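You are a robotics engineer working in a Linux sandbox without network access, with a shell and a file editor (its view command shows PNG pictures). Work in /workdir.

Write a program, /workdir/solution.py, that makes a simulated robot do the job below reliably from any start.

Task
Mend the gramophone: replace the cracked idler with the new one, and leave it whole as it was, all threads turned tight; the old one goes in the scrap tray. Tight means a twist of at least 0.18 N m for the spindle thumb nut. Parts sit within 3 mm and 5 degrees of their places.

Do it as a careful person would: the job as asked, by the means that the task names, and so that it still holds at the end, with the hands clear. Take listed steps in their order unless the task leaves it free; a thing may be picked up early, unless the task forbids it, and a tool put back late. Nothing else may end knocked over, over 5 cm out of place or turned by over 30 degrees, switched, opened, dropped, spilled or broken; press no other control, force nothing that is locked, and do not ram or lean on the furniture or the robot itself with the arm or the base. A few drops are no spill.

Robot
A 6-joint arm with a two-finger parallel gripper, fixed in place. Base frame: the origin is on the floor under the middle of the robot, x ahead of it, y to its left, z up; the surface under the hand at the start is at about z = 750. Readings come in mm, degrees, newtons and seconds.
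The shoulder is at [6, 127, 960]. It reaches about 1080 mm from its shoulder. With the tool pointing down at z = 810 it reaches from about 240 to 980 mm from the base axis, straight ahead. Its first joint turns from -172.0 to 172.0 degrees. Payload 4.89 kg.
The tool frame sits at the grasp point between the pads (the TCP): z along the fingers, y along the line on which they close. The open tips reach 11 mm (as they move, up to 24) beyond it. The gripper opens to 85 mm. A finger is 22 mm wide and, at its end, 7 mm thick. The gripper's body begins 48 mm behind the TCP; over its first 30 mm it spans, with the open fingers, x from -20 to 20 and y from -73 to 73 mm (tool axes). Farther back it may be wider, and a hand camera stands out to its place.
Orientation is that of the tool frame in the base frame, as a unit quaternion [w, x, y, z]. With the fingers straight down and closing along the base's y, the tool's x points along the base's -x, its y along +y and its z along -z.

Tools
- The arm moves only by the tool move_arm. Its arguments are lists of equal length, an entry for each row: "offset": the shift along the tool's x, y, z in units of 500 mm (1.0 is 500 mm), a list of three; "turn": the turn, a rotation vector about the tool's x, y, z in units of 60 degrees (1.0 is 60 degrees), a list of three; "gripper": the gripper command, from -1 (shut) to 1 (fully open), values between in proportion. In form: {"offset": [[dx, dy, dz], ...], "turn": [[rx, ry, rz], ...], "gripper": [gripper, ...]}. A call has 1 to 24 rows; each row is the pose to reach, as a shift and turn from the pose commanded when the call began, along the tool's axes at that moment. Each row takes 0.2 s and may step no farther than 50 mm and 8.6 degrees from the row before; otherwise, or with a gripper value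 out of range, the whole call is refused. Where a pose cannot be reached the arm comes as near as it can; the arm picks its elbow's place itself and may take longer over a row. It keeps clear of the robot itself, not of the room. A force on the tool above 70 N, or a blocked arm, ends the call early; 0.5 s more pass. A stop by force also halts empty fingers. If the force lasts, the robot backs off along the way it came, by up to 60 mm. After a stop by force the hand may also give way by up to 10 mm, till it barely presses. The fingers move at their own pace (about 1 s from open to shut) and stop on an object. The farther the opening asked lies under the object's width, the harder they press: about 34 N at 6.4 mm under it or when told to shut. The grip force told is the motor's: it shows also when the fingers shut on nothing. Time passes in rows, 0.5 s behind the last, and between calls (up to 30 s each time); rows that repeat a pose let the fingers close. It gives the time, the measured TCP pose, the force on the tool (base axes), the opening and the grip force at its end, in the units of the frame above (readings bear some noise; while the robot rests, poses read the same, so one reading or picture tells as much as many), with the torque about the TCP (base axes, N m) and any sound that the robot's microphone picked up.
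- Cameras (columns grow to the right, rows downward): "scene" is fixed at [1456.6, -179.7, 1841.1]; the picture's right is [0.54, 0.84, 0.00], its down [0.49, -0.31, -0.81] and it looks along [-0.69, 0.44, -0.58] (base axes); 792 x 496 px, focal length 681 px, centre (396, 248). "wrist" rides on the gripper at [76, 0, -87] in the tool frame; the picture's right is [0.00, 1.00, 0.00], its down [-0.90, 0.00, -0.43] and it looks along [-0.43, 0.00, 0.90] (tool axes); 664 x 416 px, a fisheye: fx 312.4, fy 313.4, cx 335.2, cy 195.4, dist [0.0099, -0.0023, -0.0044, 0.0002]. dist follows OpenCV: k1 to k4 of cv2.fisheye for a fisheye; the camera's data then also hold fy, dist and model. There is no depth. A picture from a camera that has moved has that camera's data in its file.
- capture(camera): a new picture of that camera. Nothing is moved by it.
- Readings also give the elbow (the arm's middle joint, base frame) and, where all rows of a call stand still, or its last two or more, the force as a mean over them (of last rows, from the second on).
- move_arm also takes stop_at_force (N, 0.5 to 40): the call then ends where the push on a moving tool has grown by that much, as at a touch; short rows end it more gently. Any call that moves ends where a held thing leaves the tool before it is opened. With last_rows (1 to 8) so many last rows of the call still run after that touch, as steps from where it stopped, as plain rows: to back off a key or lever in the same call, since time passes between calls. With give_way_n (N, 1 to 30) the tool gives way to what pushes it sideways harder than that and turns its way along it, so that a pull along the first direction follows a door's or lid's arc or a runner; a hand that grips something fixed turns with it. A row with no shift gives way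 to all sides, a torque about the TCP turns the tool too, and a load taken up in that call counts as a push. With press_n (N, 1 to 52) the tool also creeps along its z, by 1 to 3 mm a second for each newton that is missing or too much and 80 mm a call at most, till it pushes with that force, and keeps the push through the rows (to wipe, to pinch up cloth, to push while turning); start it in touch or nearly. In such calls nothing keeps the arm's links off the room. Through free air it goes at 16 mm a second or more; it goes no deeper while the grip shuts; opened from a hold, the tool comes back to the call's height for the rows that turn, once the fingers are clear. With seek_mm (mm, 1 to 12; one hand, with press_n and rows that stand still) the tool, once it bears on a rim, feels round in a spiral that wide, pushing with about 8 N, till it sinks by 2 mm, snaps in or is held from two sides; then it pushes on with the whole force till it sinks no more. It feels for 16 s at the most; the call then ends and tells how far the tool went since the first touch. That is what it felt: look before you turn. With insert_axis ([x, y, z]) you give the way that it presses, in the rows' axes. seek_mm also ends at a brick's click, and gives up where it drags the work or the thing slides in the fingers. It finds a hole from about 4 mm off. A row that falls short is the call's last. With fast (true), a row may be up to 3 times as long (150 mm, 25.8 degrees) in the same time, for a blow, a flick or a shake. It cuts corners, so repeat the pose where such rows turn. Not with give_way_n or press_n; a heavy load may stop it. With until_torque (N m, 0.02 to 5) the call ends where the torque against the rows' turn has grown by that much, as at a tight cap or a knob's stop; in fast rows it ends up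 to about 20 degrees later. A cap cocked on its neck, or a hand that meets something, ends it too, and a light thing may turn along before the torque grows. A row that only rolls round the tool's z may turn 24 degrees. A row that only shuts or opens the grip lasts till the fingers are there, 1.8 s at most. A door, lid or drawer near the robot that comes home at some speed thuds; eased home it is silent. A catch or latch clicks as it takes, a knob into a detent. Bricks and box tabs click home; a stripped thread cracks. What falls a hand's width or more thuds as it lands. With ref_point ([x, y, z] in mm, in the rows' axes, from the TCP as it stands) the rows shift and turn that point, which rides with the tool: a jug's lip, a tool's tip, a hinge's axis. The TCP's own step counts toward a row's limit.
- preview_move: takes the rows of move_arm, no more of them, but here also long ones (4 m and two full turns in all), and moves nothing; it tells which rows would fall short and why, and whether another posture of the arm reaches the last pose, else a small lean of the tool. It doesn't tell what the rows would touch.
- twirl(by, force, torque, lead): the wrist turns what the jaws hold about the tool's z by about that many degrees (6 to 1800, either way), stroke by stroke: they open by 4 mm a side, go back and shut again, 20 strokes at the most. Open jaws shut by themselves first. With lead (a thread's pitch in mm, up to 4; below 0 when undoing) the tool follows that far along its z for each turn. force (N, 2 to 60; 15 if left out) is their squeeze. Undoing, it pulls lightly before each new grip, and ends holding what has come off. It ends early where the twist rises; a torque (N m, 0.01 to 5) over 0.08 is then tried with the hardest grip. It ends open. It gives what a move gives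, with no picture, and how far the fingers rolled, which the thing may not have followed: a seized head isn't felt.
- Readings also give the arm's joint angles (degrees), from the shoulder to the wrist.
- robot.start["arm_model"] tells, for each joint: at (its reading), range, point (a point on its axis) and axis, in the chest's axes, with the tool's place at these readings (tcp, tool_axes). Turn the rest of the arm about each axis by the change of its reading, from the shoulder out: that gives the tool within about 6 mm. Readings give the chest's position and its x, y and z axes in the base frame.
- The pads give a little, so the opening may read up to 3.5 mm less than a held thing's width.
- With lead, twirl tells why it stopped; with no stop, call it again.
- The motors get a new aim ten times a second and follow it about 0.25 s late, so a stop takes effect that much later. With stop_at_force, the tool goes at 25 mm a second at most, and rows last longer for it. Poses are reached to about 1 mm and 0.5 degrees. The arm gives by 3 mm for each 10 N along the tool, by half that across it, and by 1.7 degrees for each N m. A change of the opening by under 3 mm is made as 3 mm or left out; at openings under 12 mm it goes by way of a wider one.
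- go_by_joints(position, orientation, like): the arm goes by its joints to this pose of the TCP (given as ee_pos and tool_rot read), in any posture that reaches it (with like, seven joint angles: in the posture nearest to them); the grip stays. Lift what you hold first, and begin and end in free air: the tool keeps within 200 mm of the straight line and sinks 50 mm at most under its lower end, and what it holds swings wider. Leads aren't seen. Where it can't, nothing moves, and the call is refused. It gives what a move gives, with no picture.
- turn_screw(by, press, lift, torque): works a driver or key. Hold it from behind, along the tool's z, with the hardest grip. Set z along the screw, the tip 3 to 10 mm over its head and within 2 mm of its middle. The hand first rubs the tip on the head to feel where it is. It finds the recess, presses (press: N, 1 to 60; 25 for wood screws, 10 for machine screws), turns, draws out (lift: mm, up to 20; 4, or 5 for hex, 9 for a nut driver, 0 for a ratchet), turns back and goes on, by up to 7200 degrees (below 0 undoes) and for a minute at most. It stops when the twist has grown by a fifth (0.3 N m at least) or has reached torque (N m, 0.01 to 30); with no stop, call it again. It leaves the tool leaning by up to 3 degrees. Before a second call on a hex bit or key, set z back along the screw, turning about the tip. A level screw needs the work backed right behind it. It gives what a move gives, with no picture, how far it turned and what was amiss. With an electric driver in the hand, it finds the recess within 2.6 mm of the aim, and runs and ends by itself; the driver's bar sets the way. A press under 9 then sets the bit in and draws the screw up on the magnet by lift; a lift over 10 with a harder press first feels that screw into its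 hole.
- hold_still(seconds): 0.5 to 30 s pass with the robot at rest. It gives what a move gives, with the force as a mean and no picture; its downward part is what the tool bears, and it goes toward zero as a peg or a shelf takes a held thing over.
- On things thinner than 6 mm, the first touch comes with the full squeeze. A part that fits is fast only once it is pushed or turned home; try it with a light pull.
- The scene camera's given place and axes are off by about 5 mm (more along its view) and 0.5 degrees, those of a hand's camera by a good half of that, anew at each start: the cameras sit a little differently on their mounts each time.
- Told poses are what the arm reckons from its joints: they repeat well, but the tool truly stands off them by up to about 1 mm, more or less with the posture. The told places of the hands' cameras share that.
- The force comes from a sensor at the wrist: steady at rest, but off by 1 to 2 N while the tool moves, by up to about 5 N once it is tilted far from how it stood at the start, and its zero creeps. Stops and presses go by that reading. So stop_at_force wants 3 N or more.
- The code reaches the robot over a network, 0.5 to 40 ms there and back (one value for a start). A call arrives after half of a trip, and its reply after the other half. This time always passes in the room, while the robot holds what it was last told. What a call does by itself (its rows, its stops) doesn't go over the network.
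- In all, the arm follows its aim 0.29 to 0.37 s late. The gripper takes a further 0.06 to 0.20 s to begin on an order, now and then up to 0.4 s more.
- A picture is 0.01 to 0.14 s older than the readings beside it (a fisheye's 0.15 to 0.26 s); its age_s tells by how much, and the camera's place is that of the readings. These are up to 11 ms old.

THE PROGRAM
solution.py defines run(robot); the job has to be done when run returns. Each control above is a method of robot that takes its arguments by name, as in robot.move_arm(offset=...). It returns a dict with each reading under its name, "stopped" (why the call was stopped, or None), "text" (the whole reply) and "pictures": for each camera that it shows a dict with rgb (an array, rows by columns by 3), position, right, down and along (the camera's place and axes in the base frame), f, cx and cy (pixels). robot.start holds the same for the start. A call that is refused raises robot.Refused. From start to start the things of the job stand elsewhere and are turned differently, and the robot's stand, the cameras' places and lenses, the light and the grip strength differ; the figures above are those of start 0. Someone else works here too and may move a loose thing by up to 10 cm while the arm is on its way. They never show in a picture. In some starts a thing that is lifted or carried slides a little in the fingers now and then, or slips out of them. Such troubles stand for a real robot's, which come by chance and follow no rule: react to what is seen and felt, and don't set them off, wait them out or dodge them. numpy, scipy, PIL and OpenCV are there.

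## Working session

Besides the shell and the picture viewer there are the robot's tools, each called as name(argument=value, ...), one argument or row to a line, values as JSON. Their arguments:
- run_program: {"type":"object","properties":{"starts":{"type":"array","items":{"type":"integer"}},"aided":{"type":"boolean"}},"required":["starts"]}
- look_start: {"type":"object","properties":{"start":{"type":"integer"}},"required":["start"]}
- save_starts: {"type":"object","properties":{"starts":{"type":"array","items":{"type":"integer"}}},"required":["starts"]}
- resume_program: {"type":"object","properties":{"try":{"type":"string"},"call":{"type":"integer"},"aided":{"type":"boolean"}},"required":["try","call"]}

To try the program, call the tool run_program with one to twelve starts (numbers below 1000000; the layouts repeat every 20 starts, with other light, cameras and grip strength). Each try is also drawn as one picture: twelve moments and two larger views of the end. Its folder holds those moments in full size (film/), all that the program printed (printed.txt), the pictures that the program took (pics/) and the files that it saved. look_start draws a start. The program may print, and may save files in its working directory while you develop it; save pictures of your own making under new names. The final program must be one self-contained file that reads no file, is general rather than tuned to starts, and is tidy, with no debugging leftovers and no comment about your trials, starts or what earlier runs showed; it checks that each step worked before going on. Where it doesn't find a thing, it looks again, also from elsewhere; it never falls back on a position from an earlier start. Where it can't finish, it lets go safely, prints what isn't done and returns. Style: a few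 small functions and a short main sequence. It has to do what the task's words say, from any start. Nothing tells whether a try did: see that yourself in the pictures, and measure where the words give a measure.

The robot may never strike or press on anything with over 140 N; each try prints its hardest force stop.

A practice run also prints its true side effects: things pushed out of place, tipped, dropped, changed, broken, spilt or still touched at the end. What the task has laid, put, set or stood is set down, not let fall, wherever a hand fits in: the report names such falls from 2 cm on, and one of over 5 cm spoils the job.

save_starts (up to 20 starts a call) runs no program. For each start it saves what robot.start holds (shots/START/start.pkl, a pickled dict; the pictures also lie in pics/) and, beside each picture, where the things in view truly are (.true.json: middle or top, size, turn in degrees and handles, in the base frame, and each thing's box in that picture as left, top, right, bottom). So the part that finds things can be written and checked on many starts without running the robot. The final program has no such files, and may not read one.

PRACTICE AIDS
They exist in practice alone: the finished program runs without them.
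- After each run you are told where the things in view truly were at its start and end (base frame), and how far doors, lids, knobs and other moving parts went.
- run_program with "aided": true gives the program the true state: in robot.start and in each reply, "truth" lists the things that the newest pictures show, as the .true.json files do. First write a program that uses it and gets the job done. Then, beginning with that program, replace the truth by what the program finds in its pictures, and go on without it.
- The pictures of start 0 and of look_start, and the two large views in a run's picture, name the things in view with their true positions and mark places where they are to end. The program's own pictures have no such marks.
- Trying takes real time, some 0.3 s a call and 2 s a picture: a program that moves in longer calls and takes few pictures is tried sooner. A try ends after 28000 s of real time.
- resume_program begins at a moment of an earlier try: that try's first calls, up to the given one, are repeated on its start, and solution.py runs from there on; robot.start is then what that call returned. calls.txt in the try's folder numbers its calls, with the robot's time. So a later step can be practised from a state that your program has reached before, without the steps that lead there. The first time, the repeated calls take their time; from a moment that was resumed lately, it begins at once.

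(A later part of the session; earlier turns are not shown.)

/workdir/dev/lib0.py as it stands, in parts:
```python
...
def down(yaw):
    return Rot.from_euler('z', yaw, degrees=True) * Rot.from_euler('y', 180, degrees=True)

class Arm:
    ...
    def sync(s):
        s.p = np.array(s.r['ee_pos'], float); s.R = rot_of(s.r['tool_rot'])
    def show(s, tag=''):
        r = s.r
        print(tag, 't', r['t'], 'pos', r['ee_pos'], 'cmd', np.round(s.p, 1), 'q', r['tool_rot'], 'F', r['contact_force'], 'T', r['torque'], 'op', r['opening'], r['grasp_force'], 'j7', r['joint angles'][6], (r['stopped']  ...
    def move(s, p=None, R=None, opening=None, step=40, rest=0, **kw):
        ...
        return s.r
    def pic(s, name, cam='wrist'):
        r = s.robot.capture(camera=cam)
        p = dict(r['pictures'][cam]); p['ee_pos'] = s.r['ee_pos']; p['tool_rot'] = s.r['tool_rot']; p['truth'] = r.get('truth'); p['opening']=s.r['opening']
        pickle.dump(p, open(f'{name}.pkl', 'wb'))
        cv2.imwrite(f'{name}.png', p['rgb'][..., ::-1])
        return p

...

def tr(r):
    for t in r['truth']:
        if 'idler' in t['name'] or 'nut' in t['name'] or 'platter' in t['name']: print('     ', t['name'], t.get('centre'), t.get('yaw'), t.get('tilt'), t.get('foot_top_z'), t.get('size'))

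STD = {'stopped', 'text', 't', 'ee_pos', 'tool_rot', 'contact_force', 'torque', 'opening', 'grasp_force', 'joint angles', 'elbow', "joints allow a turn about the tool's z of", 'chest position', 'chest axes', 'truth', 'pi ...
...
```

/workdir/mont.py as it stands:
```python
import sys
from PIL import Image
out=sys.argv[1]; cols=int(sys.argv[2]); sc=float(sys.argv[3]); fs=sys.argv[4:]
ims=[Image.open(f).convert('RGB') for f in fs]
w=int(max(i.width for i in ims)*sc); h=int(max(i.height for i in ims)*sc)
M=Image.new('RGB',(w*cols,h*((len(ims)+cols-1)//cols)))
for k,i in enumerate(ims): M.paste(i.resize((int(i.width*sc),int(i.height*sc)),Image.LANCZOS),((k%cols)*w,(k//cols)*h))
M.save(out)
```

resume_program(
  try="003_start0",
  call=24,
  aided=true,
)

```text
start 0: the program ran to its end; ended at 288 s after 49 calls; force stops 0; side effects: none; picture: runs/004_start0/film.png
truly, at the start (base frame, mm): gramophone middle [255.0, 530.0, 819.0], turned -9.0 degrees; new idler middle [451.0, 570.0, 771.0], turned -9.0 degrees; gramophone platter middle [225.0, 535.0, 843.0], turned -9.0 degrees; spindle thumb nut middle [225.0, 535.0, 872.0], turned -9.0 degrees; scrap top [480.0, 433.0, 765.0], turned -9.0 degrees; scrap tray middle [480.0, 433.0, 770.0], turned -9.0 degrees; repair board middle [317.0, 540.0, 755.0], turned -9.0 degrees
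truly, at the end (base frame, mm): gramophone middle [255.0, 530.0, 819.0], turned -9.0 degrees; new idler middle [451.0, 570.0, 771.0], turned -9.0 degrees; gramophone platter middle [27.0, 585.0, 782.0], turned -9.0 degrees; spindle thumb nut middle [610.0, 535.0, 768.0], turned -10.0 degrees; cracked idler middle [186.0, 496.0, 832.0], turned -9.0 degrees; scrap top [480.0, 433.0, 765.0], turned -9.0 degrees; repair board middle [317.0, 540.0, 755.0], turned -9.0 degrees; scrap tray middle [480.0, 433.0, 770.0], turned -9.0 degrees; masa ball middle [101.0, 851.0, 783.0]; gramophone leaflet middle [375.0, 868.0, 883.0], turned -3.0 degrees; masa ball middle [111.0, 941.0, 783.0]
truly, parts that move: nutcracker lever turns from -95 (shut) to 0 (open) degrees: -95 at the start, -95 to -95 on the way, -95 at the end
0 [761.0, 781.0] [49.0, 49.0, 20.0]
      gramophone platter [27.0, 585.0, 782.0] -9.0 0 [761.0, 804.0] [169.0, 169.0, 43.0]
      spindle thumb nut [610.0, 535.0, 768.0] -10.0 0 [761.0, 775.0] [26.0, 26.0, 14.0]
      cracked idler [186.0, 496.0, 832.0] -9.0 0 [822.0, 842.0] [49.0, 49.0, 20.0]
      nutcracker lever [-200.0, 758.0, 946.0] None None None None
      nutcracker [-200.0, 635.0, 784.0] 0.0 0 [750.0, 818.0] [120.0, 270.0, 68.0]
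 t 284.6 pos [225.1, 535.1, 948.8] cmd [225. 535. 950.] q [0.0, 0.079, 0.997, -0.001] F [1.0, 0.1, -1.4] T [-0.02, 0.13, 0.0] op 60.5 0.1 j7 68.1  {}
      new idler [451.0, 570.0, 771.0] -9.0 0 [761.0, 781.0] [49.0, 49.0, 20.0]
      gramophone platter [27.0, 585.0, 782.0] -9.0 0 [761.0, 804.0] [169.0, 169.0, 43.0]
      spindle thumb nut [610.0, 535.0, 768.0] -10.0 0 [761.0, 775.0] [26.0, 26.0, 14.0]
      cracked idler [186.0, 496.0, 832.0] -9.0 0 [822.0, 842.0] [49.0, 49.0, 20.0]
[{'name': 'gramophone', 'centre': [255.0, 530.0, 819.0], 'size': [270.0, 210.0, 116.0], 'yaw': -9.0, 'tilt': 0, 'foot_top_z': [761.0, 877.0]}, {'name': 'new idler', 'centre': [451.0, 570.0, 771.0], 'size': [49.0, 49.0, 20.0], 'yaw': -9.0, 'tilt': 0, 'foot_top_z': [761.0, 781.0]}, {'name': 'gramophone platter', 'centre': [27.0, 585.0, 782.0], 'size': [169.0, 169.0, 43.0], 'yaw': -9.0, 'tilt': 0, 'foot_top_z': [761.0, 804.0]}, {'name': 'spindle thumb nut', 'centre': [610.0, 535.0, 768.0], 'size': [26.0, 26.0, 14.0], 'yaw': -10.0, 'tilt': 0, 'foot_top_z': [761.0, 775.0]}, {'name': 'cracked idler', 'centre': [186.0, 496.0, 832.0], 'size': [49.0, 49.0, 20.0], 'yaw': -9.0, 'tilt': 0, 'foot_top_z': [822.0, 842.0]}, {'name': 'scrap', 'top': [480.0, 433.0, 765.0], 'size': [114.0, 94.0], 'yaw': -9.0}, {'name': 'repair board', 'centre': [317.0, 540.0, 755.0], 'size': [770.0, 270.0, 11.0], 'yaw': -9.0, 'tilt': 0, 'foot_top_z': [750.0, 761.0]}, {'name': 'scrap tray', 'centre': [480.0, 433.0, 770.0], 'size': [120.0, 100.0, 18.0], 'yaw': -9.0, 'tilt': 0, 'foot_top_z': [761.0, 779.0]}, {'name': 'gramophone leaflet', 'centre': [375.0, 868.0, 883.0], 'size': [420.0, 193.0, 265.0], 'yaw': -3.0, 'tilt': 0, 'foot_top_z': [750.0, 1015.0]}, {'name': 'masa ball', 'centre': [101.0, 851.0, 783.0], 'corners': [[123.0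, 855.0, 783.0], [95.0, 872.0, 782.0], [79.0, 847.0, 782.0], [103.0, 829.0, 783.0]], 'top_z': 801.0}]
 t 287.8 pos [224.8, 534.9, 914.3] cmd [225. 535. 915.] q [-0.002, -0.651, 0.759, 0.0] F [0.6, -0.2, -0.3] T [0.04, 0.08, -0.01] op 85.0 0.0 j7 -22.2  {}
```

```bash
cd /workdir; d=$(ls -d runs/* | tail -1); echo $d; grep -v -e 'new idler' $d/printed.txt | cut -c1-260; tail -3 $d/calls.txt
```

```text
runs/004_start0
 t 228.1 pos [225.4, 534.7, 898.6] cmd [225. 535. 898.] q [-0.001, 0.079, 0.997, 0.002] F [0.0, -0.1, -0.6] T [0.01, 0.0, 0.01] op 39.2 0.1 j7 67.9  {}
 t 238.1 pos [224.5, 534.4, 903.1] cmd [224.5 534.4 903.1] q [0.0, 0.964, 0.266, -0.001] F [0.5, 0.0, -2.3] T [0.0, 0.08, -0.01] op 25.9 33.8 j7 -151.9 it has come off its thread and is still held {'fingers rolled': -220.0, 'strokes': 2}
      gramophone platter [225.0, 535.0, 843.0] -9.0 0 [822.0, 865.0] [169.0, 169.0, 43.0]
      spindle thumb nut [225.0, 535.0, 884.0] -150.0 0 [877.0, 891.0] [26.0, 26.0, 14.0]
 t 240.0 pos [224.4, 534.2, 933.4] cmd [224.5 534.4 933.1] q [0.0, 0.964, 0.266, -0.001] F [0.6, 0.4, -1.6] T [-0.05, 0.08, -0.02] op 25.9 33.7 j7 -151.9  {}
      gramophone platter [225.0, 535.0, 843.0] -9.0 0 [822.0, 865.0] [169.0, 169.0, 43.0]
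      spindle thumb nut [225.0, 534.0, 914.0] -150.0 0 [907.0, 921.0] [26.0, 26.0, 14.0]
[-3.08519701e+01 -1.10460477e-01  1.79969520e+02]
 t 247.1 pos [224.5, 534.2, 933.4] cmd [224.5 534.4 933.1] q [0.001, 0.075, 0.997, -0.001] F [1.0, -0.4, -1.0] T [0.06, 0.14, -0.01] op 25.9 33.4 j7 67.7  {}
      gramophone platter [225.0, 535.0, 843.0] -9.0 0 [822.0, 865.0] [169.0, 169.0, 43.0]
      spindle thumb nut [224.0, 534.0, 914.0] -9.0 0 [907.0, 922.0] [26.0, 26.0, 14.0]
 t 249.8 pos [609.6, 535.3, 960.8] cmd [609.7 534.8 960. ] q [0.001, 0.079, 0.997, -0.001] F [0.4, 0.3, -0.5] T [-0.06, 0.04, 0.0] op 25.9 33.7 j7 43.3  {}
      gramophone platter [225.0, 535.0, 843.0] -9.0 0 [822.0, 865.0] [169.0, 169.0, 43.0]
      spindle thumb nut [610.0, 535.0, 942.0] -10.0 0 [935.0, 949.0] [26.0, 26.0, 14.0]
 t 251.3 pos [610.0, 535.3, 800.5] cmd [609.7 534.8 800. ] q [0.001, 0.079, 0.997, -0.001] F [1.1, 0.6, -0.7] T [-0.09, 0.16, 0.01] op 25.9 33.9 j7 43.3  {}
      gramophone platter [225.0, 535.0, 843.0] -9.0 0 [822.0, 865.0] [169.0, 169.0, 43.0]
      spindle thumb nut [610.0, 535.0, 782.0] -10.0 0 [774.0, 789.0] [26.0, 26.0, 14.0]
 t 253.9 pos [610.2, 535.5, 787.1] cmd [610.2 535.5 787.1] q [0.001, 0.079, 0.997, -0.001] F [0.8, 0.2, 0.5] T [-0.02, 0.09, 0.01] op 25.9 33.6 j7 43.3 stopped in row 10: the force on the tool changed by as much as was ask {'stopped in row 10': "the force on t
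      gramophone platter [225.0, 535.0, 843.0] -9.0 0 [822.0, 865.0] [169.0, 169.0, 43.0]
      spindle thumb nut [610.0, 535.0, 768.0] -10.0 0 [761.0, 775.0] [26.0, 26.0, 14.0]
 t 255.2 pos [610.2, 535.5, 787.1] cmd [610.2 535.5 787.1] q [0.001, 0.079, 0.997, -0.001] F [1.0, -0.1, 0.3] T [0.01, 0.13, 0.02] op 45.1 0.0 j7 43.3  {'mean force': [0.92, 0.2, 0.12]}
      gramophone platter [225.0, 535.0, 843.0] -9.0 0 [822.0, 865.0] [169.0, 169.0, 43.0]
      spindle thumb nut [610.0, 535.0, 768.0] -10.0 0 [761.0, 775.0] [26.0, 26.0, 14.0]
 t 256.4 pos [609.7, 534.6, 829.8] cmd [609.7 534.8 830. ] q [0.001, 0.079, 0.997, -0.001] F [0.5, -0.6, -1.4] T [0.09, 0.07, -0.02] op 45.1 0.0 j7 43.3  {}
      gramophone platter [225.0, 535.0, 843.0] -9.0 0 [822.0, 865.0] [169.0, 169.0, 43.0]
      spindle thumb nut [610.0, 535.0, 768.0] -10.0 0 [761.0, 775.0] [26.0, 26.0, 14.0]
 t 257.9 pos [609.2, 534.4, 959.4] cmd [609.7 534.8 960. ] q [0.001, 0.079, 0.997, -0.001] F [1.0, 0.0, -1.2] T [0.0, 0.14, -0.02] op 45.1 0.1 j7 43.3  {}
      gramophone platter [225.0, 535.0, 843.0] -9.0 0 [822.0, 865.0] [169.0, 169.0, 43.0]
      spindle thumb nut [610.0, 535.0, 768.0] -10.0 0 [761.0, 775.0] [26.0, 26.0, 14.0]
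 t 260.6 pos [224.5, 533.5, 959.9] cmd [225. 535. 960.] q [0.003, 0.079, 0.997, -0.001] F [1.1, -0.4, -0.5] T [0.08, 0.17, 0.0] op 59.8 0.0 j7 68.2  {}
      gramophone platter [225.0, 535.0, 843.0] -9.0 0 [822.0, 865.0] [169.0, 169.0, 43.0]
      spindle thumb nut [610.0, 535.0, 768.0] -10.0 0 [761.0, 775.0] [26.0, 26.0, 14.0]
 t 261.8 pos [224.8, 533.6, 910.0] cmd [225. 535. 910.] q [0.002, 0.079, 0.997, -0.002] F [0.1, 0.9, -0.2] T [-0.13, -0.01, 0.0] op 59.8 0.0 j7 68.1  {}
      gramophone platter [225.0, 535.0, 843.0] -9.0 0 [822.0, 865.0] [169.0, 169.0, 43.0]
      spindle thumb nut [610.0, 535.0, 768.0] -10.0 0 [761.0, 775.0] [26.0, 26.0, 14.0]
 t 263.3 pos [225.2, 533.7, 872.9] cmd [225. 535. 873.] q [0.002, 0.079, 0.997, -0.001] F [0.8, 0.4, -0.6] T [-0.06, 0.09, -0.01] op 59.8 0.0 j7 68.1  {}
      gramophone platter [225.0, 535.0, 843.0] -9.0 0 [822.0, 865.0] [169.0, 169.0, 43.0]
      spindle thumb nut [610.0, 535.0, 768.0] -10.0 0 [761.0, 775.0] [26.0, 26.0, 14.0]
 t 265.5 pos [225.2, 534.1, 872.9] cmd [225. 535. 873.] q [0.002, 0.079, 0.997, 0.0] F [1.5, 2.8, 0.0] T [-0.02, 0.14, -0.01] op 36.8 34.0 j7 68.1  {'mean force': [1.34, 1.95, -0.14]}
      gramophone platter [225.0, 534.0, 843.0] -9.0 0 [822.0, 865.0] [169.0, 169.0, 43.0]
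      spindle thumb nut [610.0, 535.0, 768.0] -10.0 0 [761.0, 775.0] [26.0, 26.0, 14.0]
 t 267.7 pos [225.1, 534.5, 884.2] cmd [225. 535. 885.] q [0.002, 0.079, 0.997, -0.001] F [0.9, 1.7, -3.3] T [-0.06, 0.08, -0.02] op 36.8 33.9 j7 68.1  {'mean force': [1.9, 3.32, -3.58]}
      gramophone platter [225.0, 534.0, 855.0] -9.0 0 [833.0, 876.0] [169.0, 169.0, 43.0]
      spindle thumb nut [610.0, 535.0, 768.0] -10.0 0 [761.0, 775.0] [26.0, 26.0, 14.0]
 t 271.4 pos [224.6, 533.9, 944.9] cmd [225. 535. 945.] q [0.002, 0.079, 0.997, -0.001] F [0.8, 0.3, -3.4] T [-0.05, 0.12, -0.03] op 36.8 33.5 j7 68.2  {'mean force': [0.67, 0.18, -3.25]}
      gramophone platter [225.0, 534.0, 915.0] -9.0 0 [894.0, 937.0] [169.0, 169.0, 43.0]
      spindle thumb nut [610.0, 535.0, 768.0] -10.0 0 [761.0, 775.0] [26.0, 26.0, 14.0]
 t 274.6 pos [26.9, 584.6, 945.2] cmd [ 27.6 586.5 945. ] q [0.002, 0.079, 0.997, -0.001] F [0.3, 0.8, -3.0] T [-0.12, 0.04, 0.0] op 36.8 33.7 j7 89.2  {'mean force': [0.31, 0.62, -2.7]}
      gramophone platter [27.0, 585.0, 916.0] -9.0 0 [894.0, 937.0] [169.0, 169.0, 43.0]
      spindle thumb nut [610.0, 535.0, 768.0] -10.0 0 [761.0, 775.0] [26.0, 26.0, 14.0]
      cracked idler [186.0, 496.0, 832.0] -9.0 0 [822.0, 842.0] [49.0, 49.0, 20.0]
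      nutcracker lever [-200.0, 758.0, 946.0] None None None None
      nutcracker [-200.0, 635.0, 784.0] 0.0 0 [750.0, 818.0] [120.0, 270.0, 68.0]
 t 277.1 pos [27.5, 584.6, 825.1] cmd [ 27.6 586.5 825. ] q [0.002, 0.079, 0.997, -0.001] F [0.9, 0.2, -3.1] T [-0.03, 0.12, 0.01] op 36.8 33.8 j7 89.1  {'mean force': [0.69, 0.06, -3.48]}
      gramophone platter [27.0, 585.0, 796.0] -9.0 0 [774.0, 817.0] [169.0, 169.0, 43.0]
      spindle thumb nut [610.0, 535.0, 768.0] -10.0 0 [761.0, 775.0] [26.0, 26.0, 14.0]
      cracked idler [186.0, 496.0, 832.0] -9.0 0 [822.0, 842.0] [49.0, 49.0, 20.0]
      nutcracker [-200.0, 635.0, 784.0] 0.0 0 [750.0, 818.0] [120.0, 270.0, 68.0]
      nutcracker lever [-200.0, 758.0, 946.0] None None None None
      nut bowl [-320.0, 835.0, 771.0] -90.0 0 [750.0, 792.0] [170.0, 162.0, 42.0]
 t 279.6 pos [27.5, 585.1, 812.0] cmd [ 27.5 585.1 812. ] q [0.002, 0.079, 0.997, -0.001] F [1.0, -0.3, -2.4] T [0.03, 0.13, 0.0] op 36.8 33.6 j7 89.1 stopped in row 10: the force on the tool changed by as much as was ask {'stopped in row 10': "the force on th
      gramophone platter [27.0, 585.0, 782.0] -9.0 0 [761.0, 804.0] [169.0, 169.0, 43.0]
      spindle thumb nut [610.0, 535.0, 768.0] -10.0 0 [761.0, 775.0] [26.0, 26.0, 14.0]
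      cracked idler [186.0, 496.0, 832.0] -9.0 0 [822.0, 842.0] [49.0, 49.0, 20.0]
      nutcracker [-200.0, 635.0, 784.0] 0.0 0 [750.0, 818.0] [120.0, 270.0, 68.0]
      nutcracker lever [-200.0, 758.0, 946.0] None None None None
      nut bowl [-320.0, 835.0, 771.0] -90.0 0 [750.0, 792.0] [170.0, 162.0, 42.0]
 t 281.2 pos [27.5, 585.1, 812.0] cmd [ 27.5 585.1 812. ] q [0.002, 0.079, 0.997, -0.001] F [0.9, 0.1, 0.2] T [-0.03, 0.11, 0.01] op 60.5 0.1 j7 89.1  {'mean force': [0.85, -0.04, -0.44]}
      gramophone platter [27.0, 585.0, 782.0] -9.0 0 [761.0, 804.0] [169.0, 169.0, 43.0]
      spindle thumb nut [610.0, 535.0, 768.0] -10.0 0 [761.0, 775.0] [26.0, 26.0, 14.0]
      cracked idler [186.0, 496.0, 832.0] -9.0 0 [822.0, 842.0] [49.0, 49.0, 20.0]
      nutcracker [-200.0, 635.0, 784.0] 0.0 0 [750.0, 818.0] [120.0, 270.0, 68.0]
      nutcracker lever [-200.0, 758.0, 946.0] None None None None
      nut bowl [-320.0, 835.0, 771.0] -90.0 0 [750.0, 792.0] [170.0, 162.0, 42.0]
 t 282.7 pos [27.6, 585.5, 949.7] cmd [ 27.6 586.5 950. ] q [0.002, 0.079, 0.997, -0.001] F [0.3, -0.8, -1.4] T [0.09, 0.04, -0.01] op 60.5 0.0 j7 89.1  {}
      gramophone platter [27.0, 585.0, 782.0] -9.0 0 [761.0, 804.0] [169.0, 169.0, 43.0]
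      spindle thumb nut [610.0, 535.0, 768.0] -10.0 0 [761.0, 775.0] [26.0, 26.0, 14.0]
      cracked idler [186.0, 496.0, 832.0] -9.0 0 [822.0, 842.0] [49.0, 49.0, 20.0]
      nutcracker lever [-200.0, 758.0, 946.0] None None None None
      nutcracker [-200.0, 635.0, 784.0] 0.0 0 [750.0, 818.0] [120.0, 270.0, 68.0]
 t 284.6 pos [225.1, 535.1, 948.8] cmd [225. 535. 950.] q [0.0, 0.079, 0.997, -0.001] F [1.0, 0.1, -1.4] T [-0.02, 0.13, 0.0] op 60.5 0.1 j7 68.1  {}
      gramophone platter [27.0, 585.0, 782.0] -9.0 0 [761.0, 804.0] [169.0, 169.0, 43.0]
      spindle thumb nut [610.0, 535.0, 768.0] -10.0 0 [761.0, 775.0] [26.0, 26.0, 14.0]
      cracked idler [186.0, 496.0, 832.0] -9.0 0 [822.0, 842.0] [49.0, 49.0, 20.0]
 t 287.8 pos [224.8, 534.9, 914.3] cmd [225. 535. 915.] q [-0.002, -0.651, 0.759, 0.0] F [0.6, -0.2, -0.3] T [0.04, 0.08, -0.01] op 85.0 0.0 j7 -22.2  {}
71 284.7 s capture
72 287.8 s move_arm
73 287.9 s capture
```

```bash
cd /workdir; python3 mont.py v/m.png 3 0.95 runs/004_start0/{d0,d3,d6,d9,e1,e3,e8,f0,f1}.png; python3 -c "
from PIL import Image
Image.open('runs/004_start0/f1.png').crop((200,60,500,300)).resize((1500,1200),Image.LANCZOS).save('v/z.png')"
```

```text
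(no output)
```

View /workdir/v/m.png

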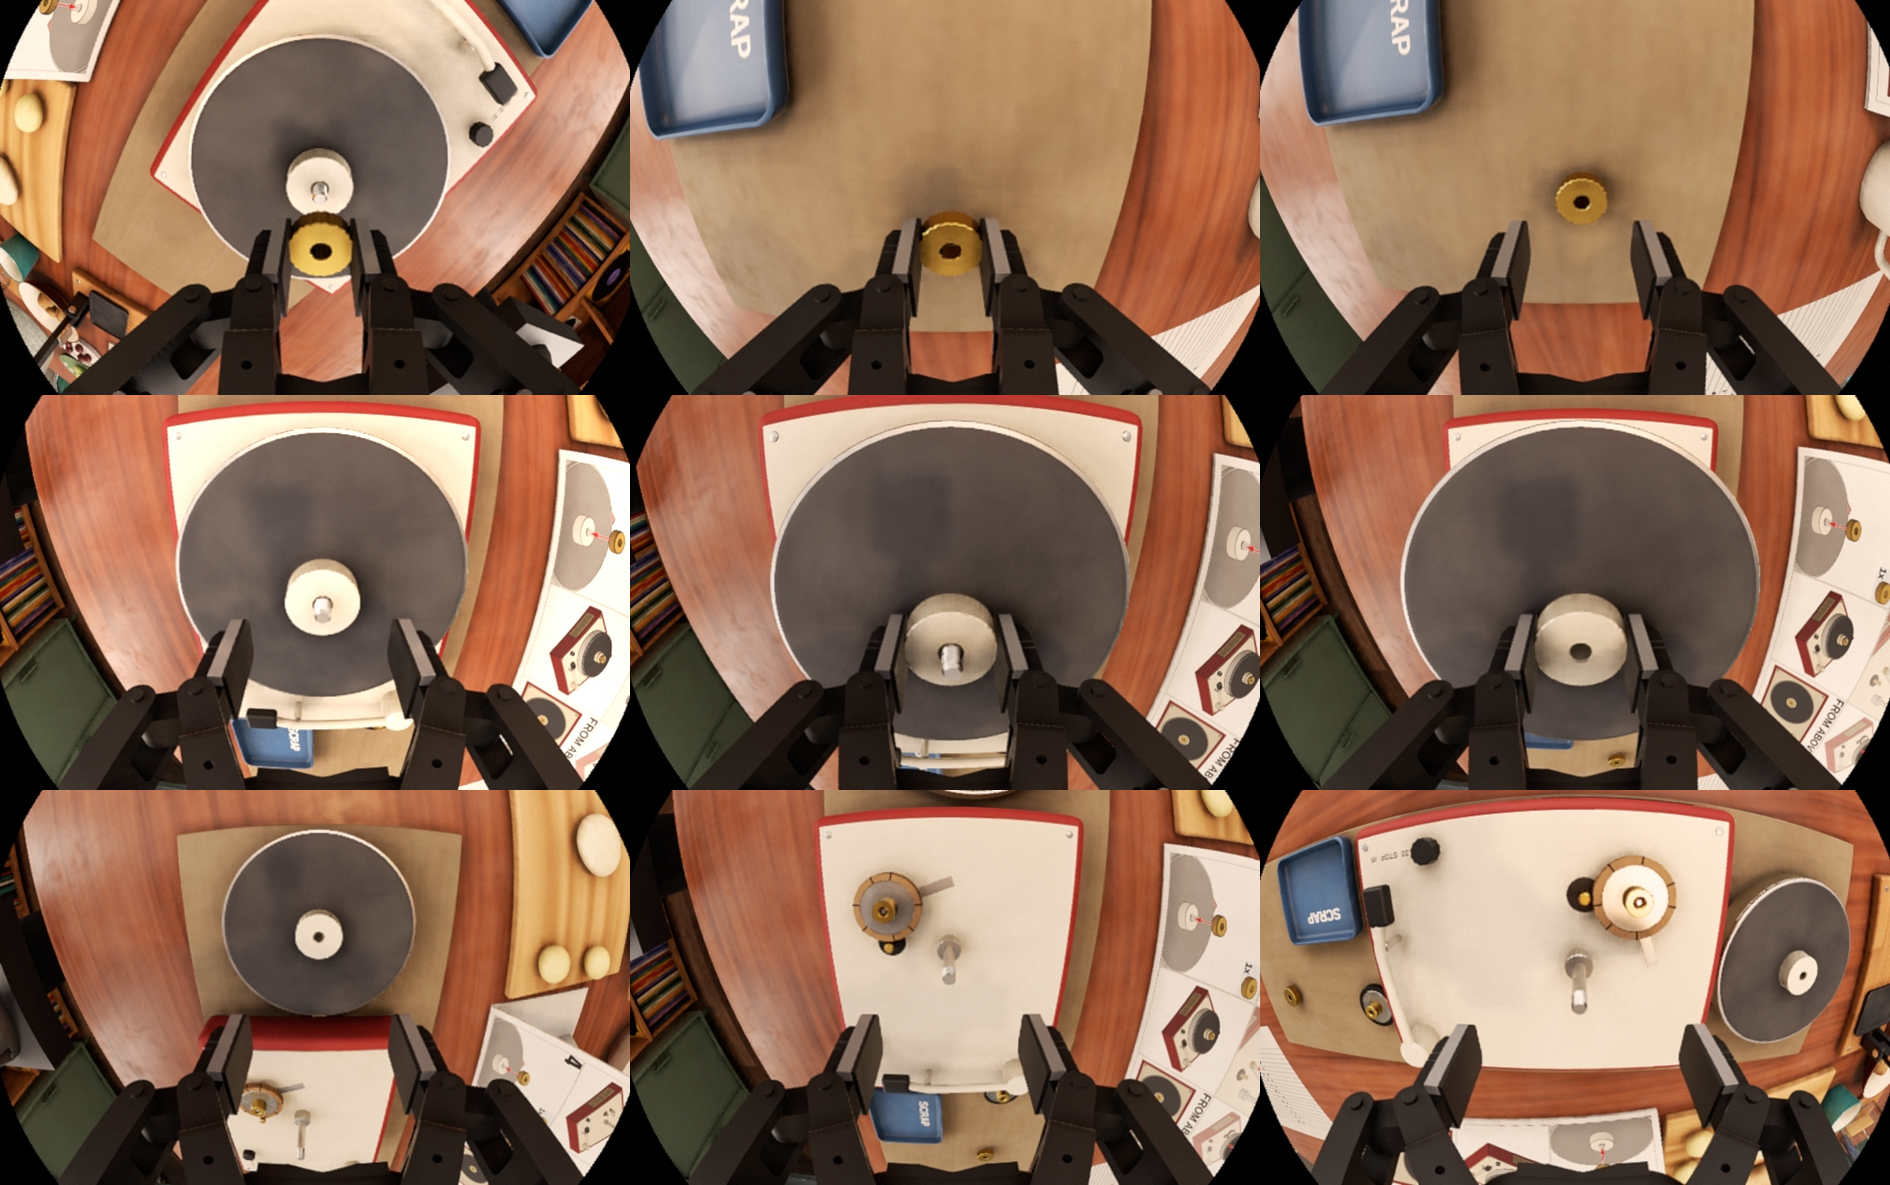

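View /workdir/v/z.png

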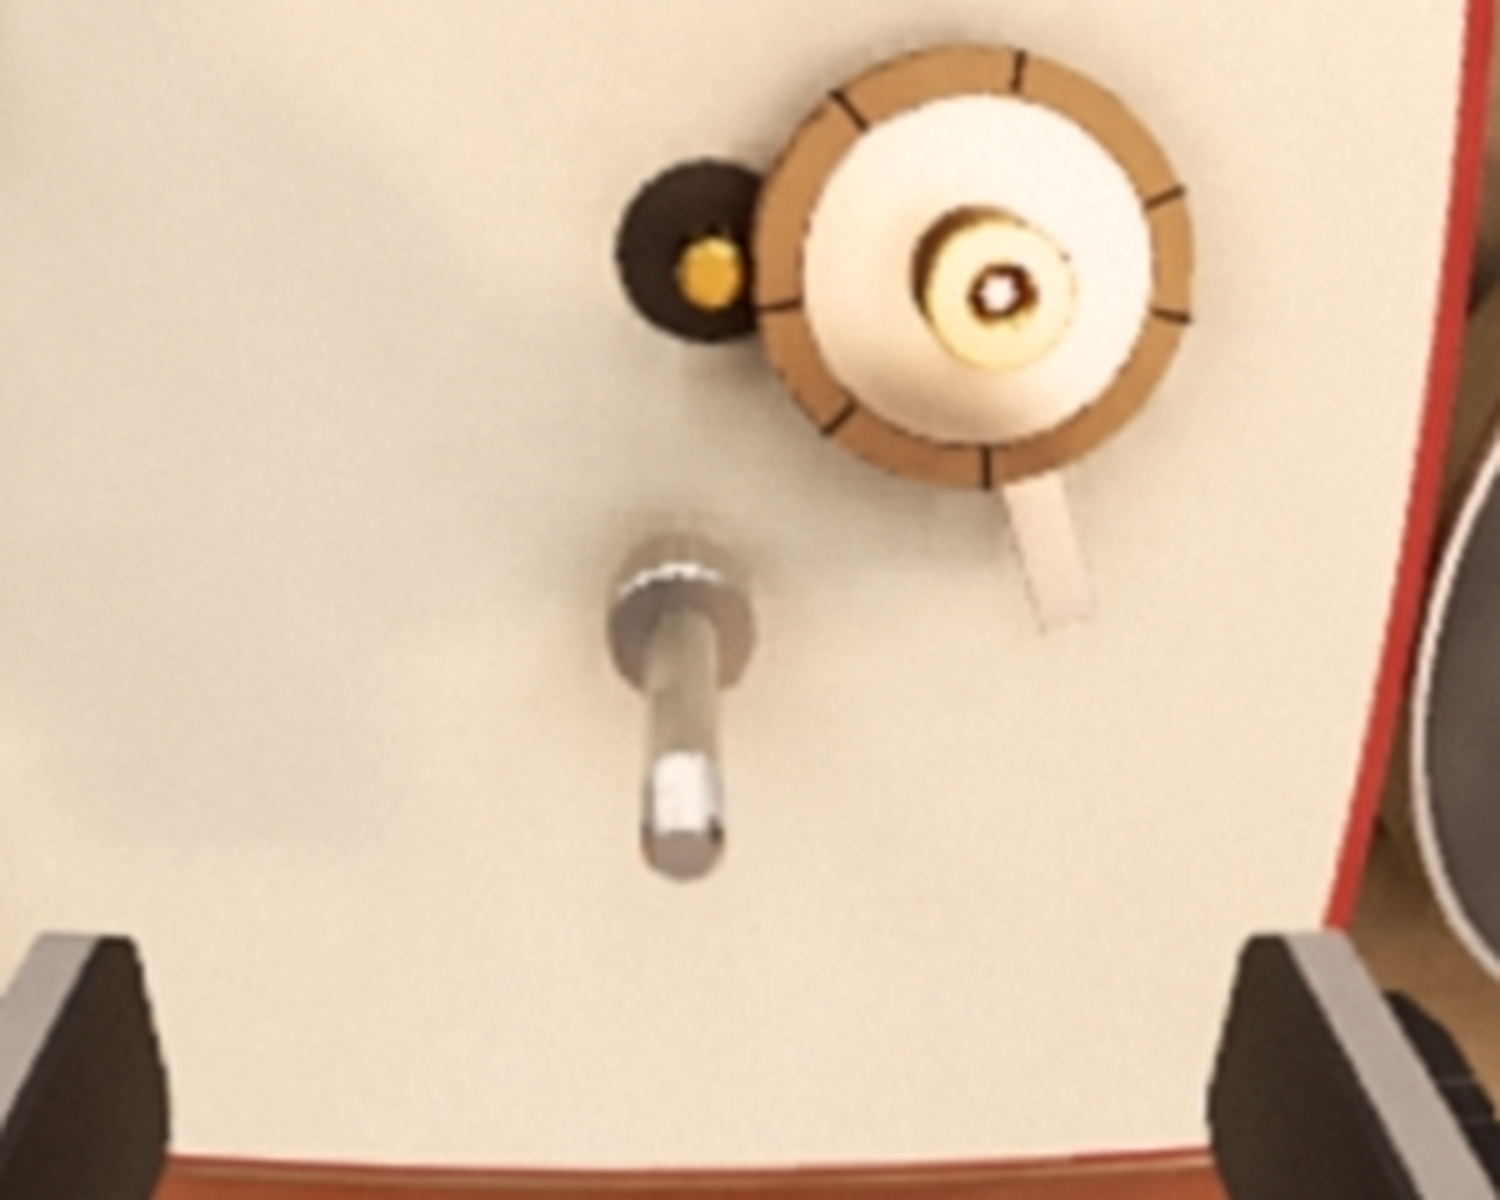

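```bash
cd /workdir; python3 - <<'E'
s=open('dev/lib0.py').read()
s=s.replace("def tr(r):","def tr(r, key=''):").replace("if 'idler' in t['name'] or 'nut' in t['name'] or 'platter' in t['name']: print('     ', t['name'], t.get('centre'), t.get('yaw'), t.get('tilt'), t.get('foot_top_z'), t.get('size'))","if key in t['name']: print('     ', t['name'], t.get('centre'), t.get('yaw'), t.get('tilt'), t.get('foot_top_z'))")
s=s.replace("(r['stopped'] or '')[:70], {k: v for k, v in r.items() if k not in STD})","(r['stopped'] or '')[:200], {k: v for k, v in r.items() if k not in STD and 'stopped' not in k})")
s=s.replace("    def pic(s,","""    def exact(s, p, R, n=2):
        s.move(p, R); e = [np.round(np.array(s.r['ee_pos']) - p, 1).tolist()]
        for k in range(n):
            s.sync(); s.move(p, R); e.append(np.round(np.array(s.r['ee_pos']) - p, 1).tolist())
        print('exact', e, s.r['tool_rot'])
    def pic(s,""")
open('dev/lib0.py','w').write(s)
E
cat > dev/e4.py <<'E'
def run(robot):
    a = Arm(robot)
    c = np.array([225., 535.]); yaw = -9; R = down(yaw)
    P = lambda c, z: np.array([c[0], c[1], z], float)
    o = np.array([186., 496.])
    a.move(P(o, 915), R, opening=40); a.exact(P(o, 885), R, 4); a.pic('g0')
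    a.move(P(o, 856), step=10); a.show(); a.pic('g1')
    a.move(opening=0); a.show(); a.pic('g2')
    a.move(P(o, 885), step=3); a.show(); tr(a.pic('g3'), 'crack')
    a.move(P(o, 930)); a.show(); tr(a.pic('g4'), 'crack')
    t = np.array([480, 433.])
    a.move(P(t, 930)); a.move(P(t, 810)); a.show(); a.pic('g5')
    a.move(P(t, 790), step=2, stop_at_force=4); a.show(); tr(a.pic('g6'), 'crack')
    a.move(opening=40); a.move(P(t, 830)); tr(a.pic('g7'), 'crack'); a.move(P(t, 930))
    a.move(P(o, 930)); a.exact(P(o, 880), R); a.pic('g8'); a.move(P(o, 930))
    n = np.array([451., 570.]); R2 = down(yaw + 90)
    a.move(P(n, 930), R2); a.pic('h0'); a.exact(P(n, 825), R2); a.pic('h1')
    a.move(P(n, 795), step=10); a.show(); a.pic('h2')
    a.move(opening=0); a.show(); a.pic('h3')
    a.move(P(n, 930)); a.show(); tr(a.pic('h4'), 'new')
    a.move(P(o, 930), R); a.exact(P(o, 882), R); tr(a.pic('h5'), 'new')
    a.move(P(o, 850), step=2, stop_at_force=5); a.show(); tr(a.pic('h6'), 'new')
    if a.p[2] > 860:
        a.r = robot.move_arm(offset=[[0, 0, 0]] * 4, turn=[[0, 0, 0]] * 4, gripper=[-1] * 4, press_n=8, seek_mm=3); a.sync(); a.show(); print(a.r['text']); tr(a.pic('h7'), 'new')
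    a.move(opening=40); a.move(P(o, 885)); tr(a.pic('h8'), 'new'); a.move(P(o, 940), opening=60)
    q = np.array([27., 585.])
    a.move(P(q, 940)); a.exact(P(q, 850), R); a.pic('i0'); a.move(P(q, 812), step=10); a.move(opening=0); a.show()
    a.move(P(q, 940), step=20); a.move(P(c, 940), step=20); a.exact(P(c, 932), R); tr(a.pic('i1'), 'plat')
    a.move(P(c, 866), step=3, stop_at_force=6); a.show(); tr(a.pic('i2'), 'plat')
E
cat dev/lib0.py dev/e4.py > solution.py
```

```text
(no output)
```

resume_program(
  try="004_start0",
  call=73,
  aided=true,
)

```text
start 0: the program ran to its end; ended at 362 s after 68 calls; force stops 0; side effects: rp platter is still touched; picture: runs/005_start0/film.png
truly, at the start (base frame, mm): gramophone middle [255.0, 530.0, 819.0], turned -9.0 degrees; new idler middle [451.0, 570.0, 771.0], turned -9.0 degrees; gramophone platter middle [225.0, 535.0, 843.0], turned -9.0 degrees; spindle thumb nut middle [225.0, 535.0, 872.0], turned -9.0 degrees; scrap top [480.0, 433.0, 765.0], turned -9.0 degrees; scrap tray middle [480.0, 433.0, 770.0], turned -9.0 degrees; repair board middle [317.0, 540.0, 755.0], turned -9.0 degrees
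truly, at the end (base frame, mm): gramophone middle [255.0, 530.0, 819.0], turned -9.0 degrees; gramophone platter middle [226.0, 535.0, 844.0], turned -9.0 degrees; spindle thumb nut middle [610.0, 535.0, 768.0], turned -10.0 degrees; cracked idler middle [480.0, 435.0, 775.0], turned -9.0 degrees; scrap top [480.0, 433.0, 765.0], turned -9.0 degrees; repair board middle [317.0, 540.0, 755.0], turned -9.0 degrees; scrap tray middle [480.0, 433.0, 770.0], turned -9.0 degrees; masa ball middle [101.0, 851.0, 783.0]; gramophone leaflet middle [375.0, 868.0, 883.0], turned -3.0 degrees
truly, parts that move: nutcracker lever turns from -95 (shut) to 0 (open) degrees: -95 at the start, -95 to -95 on the way, -95 at the end; cherry stoner plunger slides from 0 (shut) to 34 (open) mm: -0 at the start, -0 to -0 on the way, -0 at the end
001, 0.079, 0.997, 0.003] F [1.3, 0.8, 0.3] T [-0.1, 0.17, -0.01] op 14.7 33.7 j7 42.2 stopped in row 8: the force on the tool changed by as much as was asked; the commanded pose now lies on the row's line, as far along as the tool got {}
      cracked idler [480.0, 435.0, 775.0] -9.0 0 [765.0, 785.0]
      cracked idler [480.0, 435.0, 775.0] -9.0 0 [765.0, 785.0]
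exact [[-0.1, -0.3, 0.2], [-0.1, -0.4, 0.2], [0.5, 0.4, -0.5]] [0.0, 0.079, 0.997, 0.002]
exact [[1.1, -0.6, 0.4], [-0.4, 0.1, 0.2], [-0.4, 0.1, 0.3]] [0.003, -0.649, 0.761, 0.003]
 t 325.5 pos [450.6, 570.2, 794.9] cmd [451. 570. 795.] q [0.003, -0.649, 0.761, 0.003] F [1.4, 1.0, -1.0] T [-0.15, 0.19, 0.01] op 39.9 0.1 j7 -36.6  {}
 t 327.1 pos [450.6, 570.2, 794.9] cmd [451. 570. 795.] q [0.003, -0.649, 0.761, 0.003] F [0.8, 0.5, -0.7] T [-0.1, 0.13, 0.0] op 14.7 33.4 j7 -36.6  {'mean force': [1.1, 0.59, -0.83]}
 t 328.6 pos [450.4, 568.5, 930.0] cmd [451. 570. 930.] q [0.003, -0.649, 0.761, 0.003] F [0.4, 0.4, -1.2] T [-0.05, 0.06, -0.01] op 14.7 33.7 j7 -36.7  {}
      new idler [451.0, 568.0, 906.0] -9.0 0 [896.0, 916.0]
exact [[-0.2, -0.9, -0.5], [0.4, 0.0, 0.1], [-0.3, 0.5, 0.1]] [-0.001, 0.079, 0.997, -0.001]
      new idler [185.0, 497.0, 858.0] -99.0 1 [848.0, 869.0]
 t 338.3 pos [185.8, 496.6, 855.7] cmd [185.8 496.6 855.7] q [-0.001, 0.079, 0.997, -0.001] F [0.3, 0.2, -0.2] T [-0.02, 0.04, 0.02] op 14.7 33.8 j7 69.6 stopped in row 16: the force on the tool changed by as much as was asked; the commanded pose now lies on the row's line, as far along as the tool got {}
      new idler [185.0, 497.0, 832.0] -99.0 1 [822.0, 842.0]
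      new idler [185.0, 497.0, 832.0] -99.0 0 [822.0, 842.0]
exact [[-0.4, -0.6, 0.5], [-0.1, 0.0, -0.5], [0.1, 0.2, 0.8]] [-0.001, 0.078, 0.997, -0.001]
 t 349.7 pos [26.7, 584.9, 812.2] cmd [ 27. 585. 812.] q [-0.001, 0.078, 0.997, -0.001] F [1.0, 0.2, 0.4] T [-0.18, 0.2, -0.01] op 36.8 33.5 j7 89.0  {'mean force': [1.34, 0.16, 0.41]}
exact [[0.8, 0.3, 0.0], [-0.5, 0.0, 0.2], [0.4, -0.3, -0.6]] [-0.001, 0.078, 0.997, -0.001]
      gramophone platter [226.0, 534.0, 901.0] -9.0 0 [880.0, 923.0]
 t 362.4 pos [225.0, 535.0, 873.3] cmd [225.  535.  873.3] q [-0.001, 0.078, 0.997, -0.001] F [1.0, 0.2, -2.9] T [-0.06, 0.16, 0.0] op 36.8 33.7 j7 68.0 stopped in row 22: the force on the tool changed by as much as was asked; the commanded pose now lies on the row's line, as far along as the tool got {}
      gramophone platter [226.0, 535.0, 844.0] -9.0 0 [822.0, 865.0]
```

```bash
cd /workdir; d=$(ls -d runs/* | tail -1); echo $d; cat $d/printed.txt | cut -c1-260; tail -3 $d/calls.txt;  python3 mont.py v/m.png 3 0.95 $d/{g0,g2,g4,g7,g8,h0,h1,h5,h8}.png
```

```text
runs/005_start0
exact [[0.1, 0.4, -0.4], [0.1, 0.4, -0.2], [-0.3, -0.1, 0.6], [0.4, -0.7, -0.3], [0.1, 0.5, -0.4]] [0.001, 0.079, 0.997, 0.003]
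 t 296.8 pos [186.4, 496.8, 856.2] cmd [186. 496. 856.] q [0.001, 0.079, 0.997, 0.003] F [0.5, 0.5, -0.3] T [-0.06, 0.06, 0.0] op 39.9 0.0 j7 69.6  {}
 t 298.3 pos [186.3, 496.6, 856.1] cmd [186. 496. 856.] q [0.001, 0.079, 0.997, 0.002] F [0.9, -0.3, -0.3] T [-0.06, 0.14, 0.0] op 14.7 33.8 j7 69.6  {'mean force': [0.69, 0.39, -0.24]}
 t 301.1 pos [185.9, 496.3, 885.0] cmd [186. 496. 885.] q [0.001, 0.079, 0.997, 0.003] F [1.0, 0.6, -1.8] T [-0.07, 0.15, -0.03] op 14.7 34.1 j7 69.6  {}
      cracked idler [186.0, 497.0, 861.0] -9.0 0 [851.0, 871.0]
      nutcracker [-200.0, 635.0, 784.0] 0.0 0 [750.0, 818.0]
 t 302.2 pos [185.8, 496.4, 929.9] cmd [186. 496. 930.] q [0.001, 0.079, 0.997, 0.003] F [1.3, 0.2, -0.8] T [-0.02, 0.19, -0.04] op 14.7 33.7 j7 69.6  {}
      cracked idler [186.0, 496.0, 906.0] -9.0 0 [896.0, 916.0]
      nutcracker [-200.0, 635.0, 784.0] 0.0 0 [750.0, 818.0]
 t 305.8 pos [480.4, 434.7, 810.0] cmd [480. 433. 810.] q [0.001, 0.079, 0.997, 0.003] F [0.6, 1.1, -0.4] T [-0.14, 0.08, 0.0] op 14.7 33.8 j7 42.2  {}
 t 308.1 pos [480.2, 434.4, 798.9] cmd [480.2 434.4 798.9] q [0.001, 0.079, 0.997, 0.003] F [1.3, 0.8, 0.3] T [-0.1, 0.17, -0.01] op 14.7 33.7 j7 42.2 stopped in row 8: the force on the tool changed by as much as was asked; the commanded pose now lies on the r
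      cracked idler [480.0, 435.0, 775.0] -9.0 0 [765.0, 785.0]
      cracked idler [480.0, 435.0, 775.0] -9.0 0 [765.0, 785.0]
exact [[-0.1, -0.3, 0.2], [-0.1, -0.4, 0.2], [0.5, 0.4, -0.5]] [0.0, 0.079, 0.997, 0.002]
exact [[1.1, -0.6, 0.4], [-0.4, 0.1, 0.2], [-0.4, 0.1, 0.3]] [0.003, -0.649, 0.761, 0.003]
 t 325.5 pos [450.6, 570.2, 794.9] cmd [451. 570. 795.] q [0.003, -0.649, 0.761, 0.003] F [1.4, 1.0, -1.0] T [-0.15, 0.19, 0.01] op 39.9 0.1 j7 -36.6  {}
 t 327.1 pos [450.6, 570.2, 794.9] cmd [451. 570. 795.] q [0.003, -0.649, 0.761, 0.003] F [0.8, 0.5, -0.7] T [-0.1, 0.13, 0.0] op 14.7 33.4 j7 -36.6  {'mean force': [1.1, 0.59, -0.83]}
 t 328.6 pos [450.4, 568.5, 930.0] cmd [451. 570. 930.] q [0.003, -0.649, 0.761, 0.003] F [0.4, 0.4, -1.2] T [-0.05, 0.06, -0.01] op 14.7 33.7 j7 -36.7  {}
      new idler [451.0, 568.0, 906.0] -9.0 0 [896.0, 916.0]
exact [[-0.2, -0.9, -0.5], [0.4, 0.0, 0.1], [-0.3, 0.5, 0.1]] [-0.001, 0.079, 0.997, -0.001]
      new idler [185.0, 497.0, 858.0] -99.0 1 [848.0, 869.0]
 t 338.3 pos [185.8, 496.6, 855.7] cmd [185.8 496.6 855.7] q [-0.001, 0.079, 0.997, -0.001] F [0.3, 0.2, -0.2] T [-0.02, 0.04, 0.02] op 14.7 33.8 j7 69.6 stopped in row 16: the force on the tool changed by as much as was asked; the commanded pose now lies on t
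      new idler [185.0, 497.0, 832.0] -99.0 1 [822.0, 842.0]
      new idler [185.0, 497.0, 832.0] -99.0 0 [822.0, 842.0]
exact [[-0.4, -0.6, 0.5], [-0.1, 0.0, -0.5], [0.1, 0.2, 0.8]] [-0.001, 0.078, 0.997, -0.001]
 t 349.7 pos [26.7, 584.9, 812.2] cmd [ 27. 585. 812.] q [-0.001, 0.078, 0.997, -0.001] F [1.0, 0.2, 0.4] T [-0.18, 0.2, -0.01] op 36.8 33.5 j7 89.0  {'mean force': [1.34, 0.16, 0.41]}
exact [[0.8, 0.3, 0.0], [-0.5, 0.0, 0.2], [0.4, -0.3, -0.6]] [-0.001, 0.078, 0.997, -0.001]
      gramophone platter [226.0, 534.0, 901.0] -9.0 0 [880.0, 923.0]
 t 362.4 pos [225.0, 535.0, 873.3] cmd [225.  535.  873.3] q [-0.001, 0.078, 0.997, -0.001] F [1.0, 0.2, -2.9] T [-0.06, 0.16, 0.0] op 36.8 33.7 j7 68.0 stopped in row 22: the force on the tool changed by as much as was asked; the commanded pose now lies on th
      gramophone platter [226.0, 535.0, 844.0] -9.0 0 [822.0, 865.0]
139 357.4 s capture
140 362.4 s move_arm
141 362.4 s capture
```

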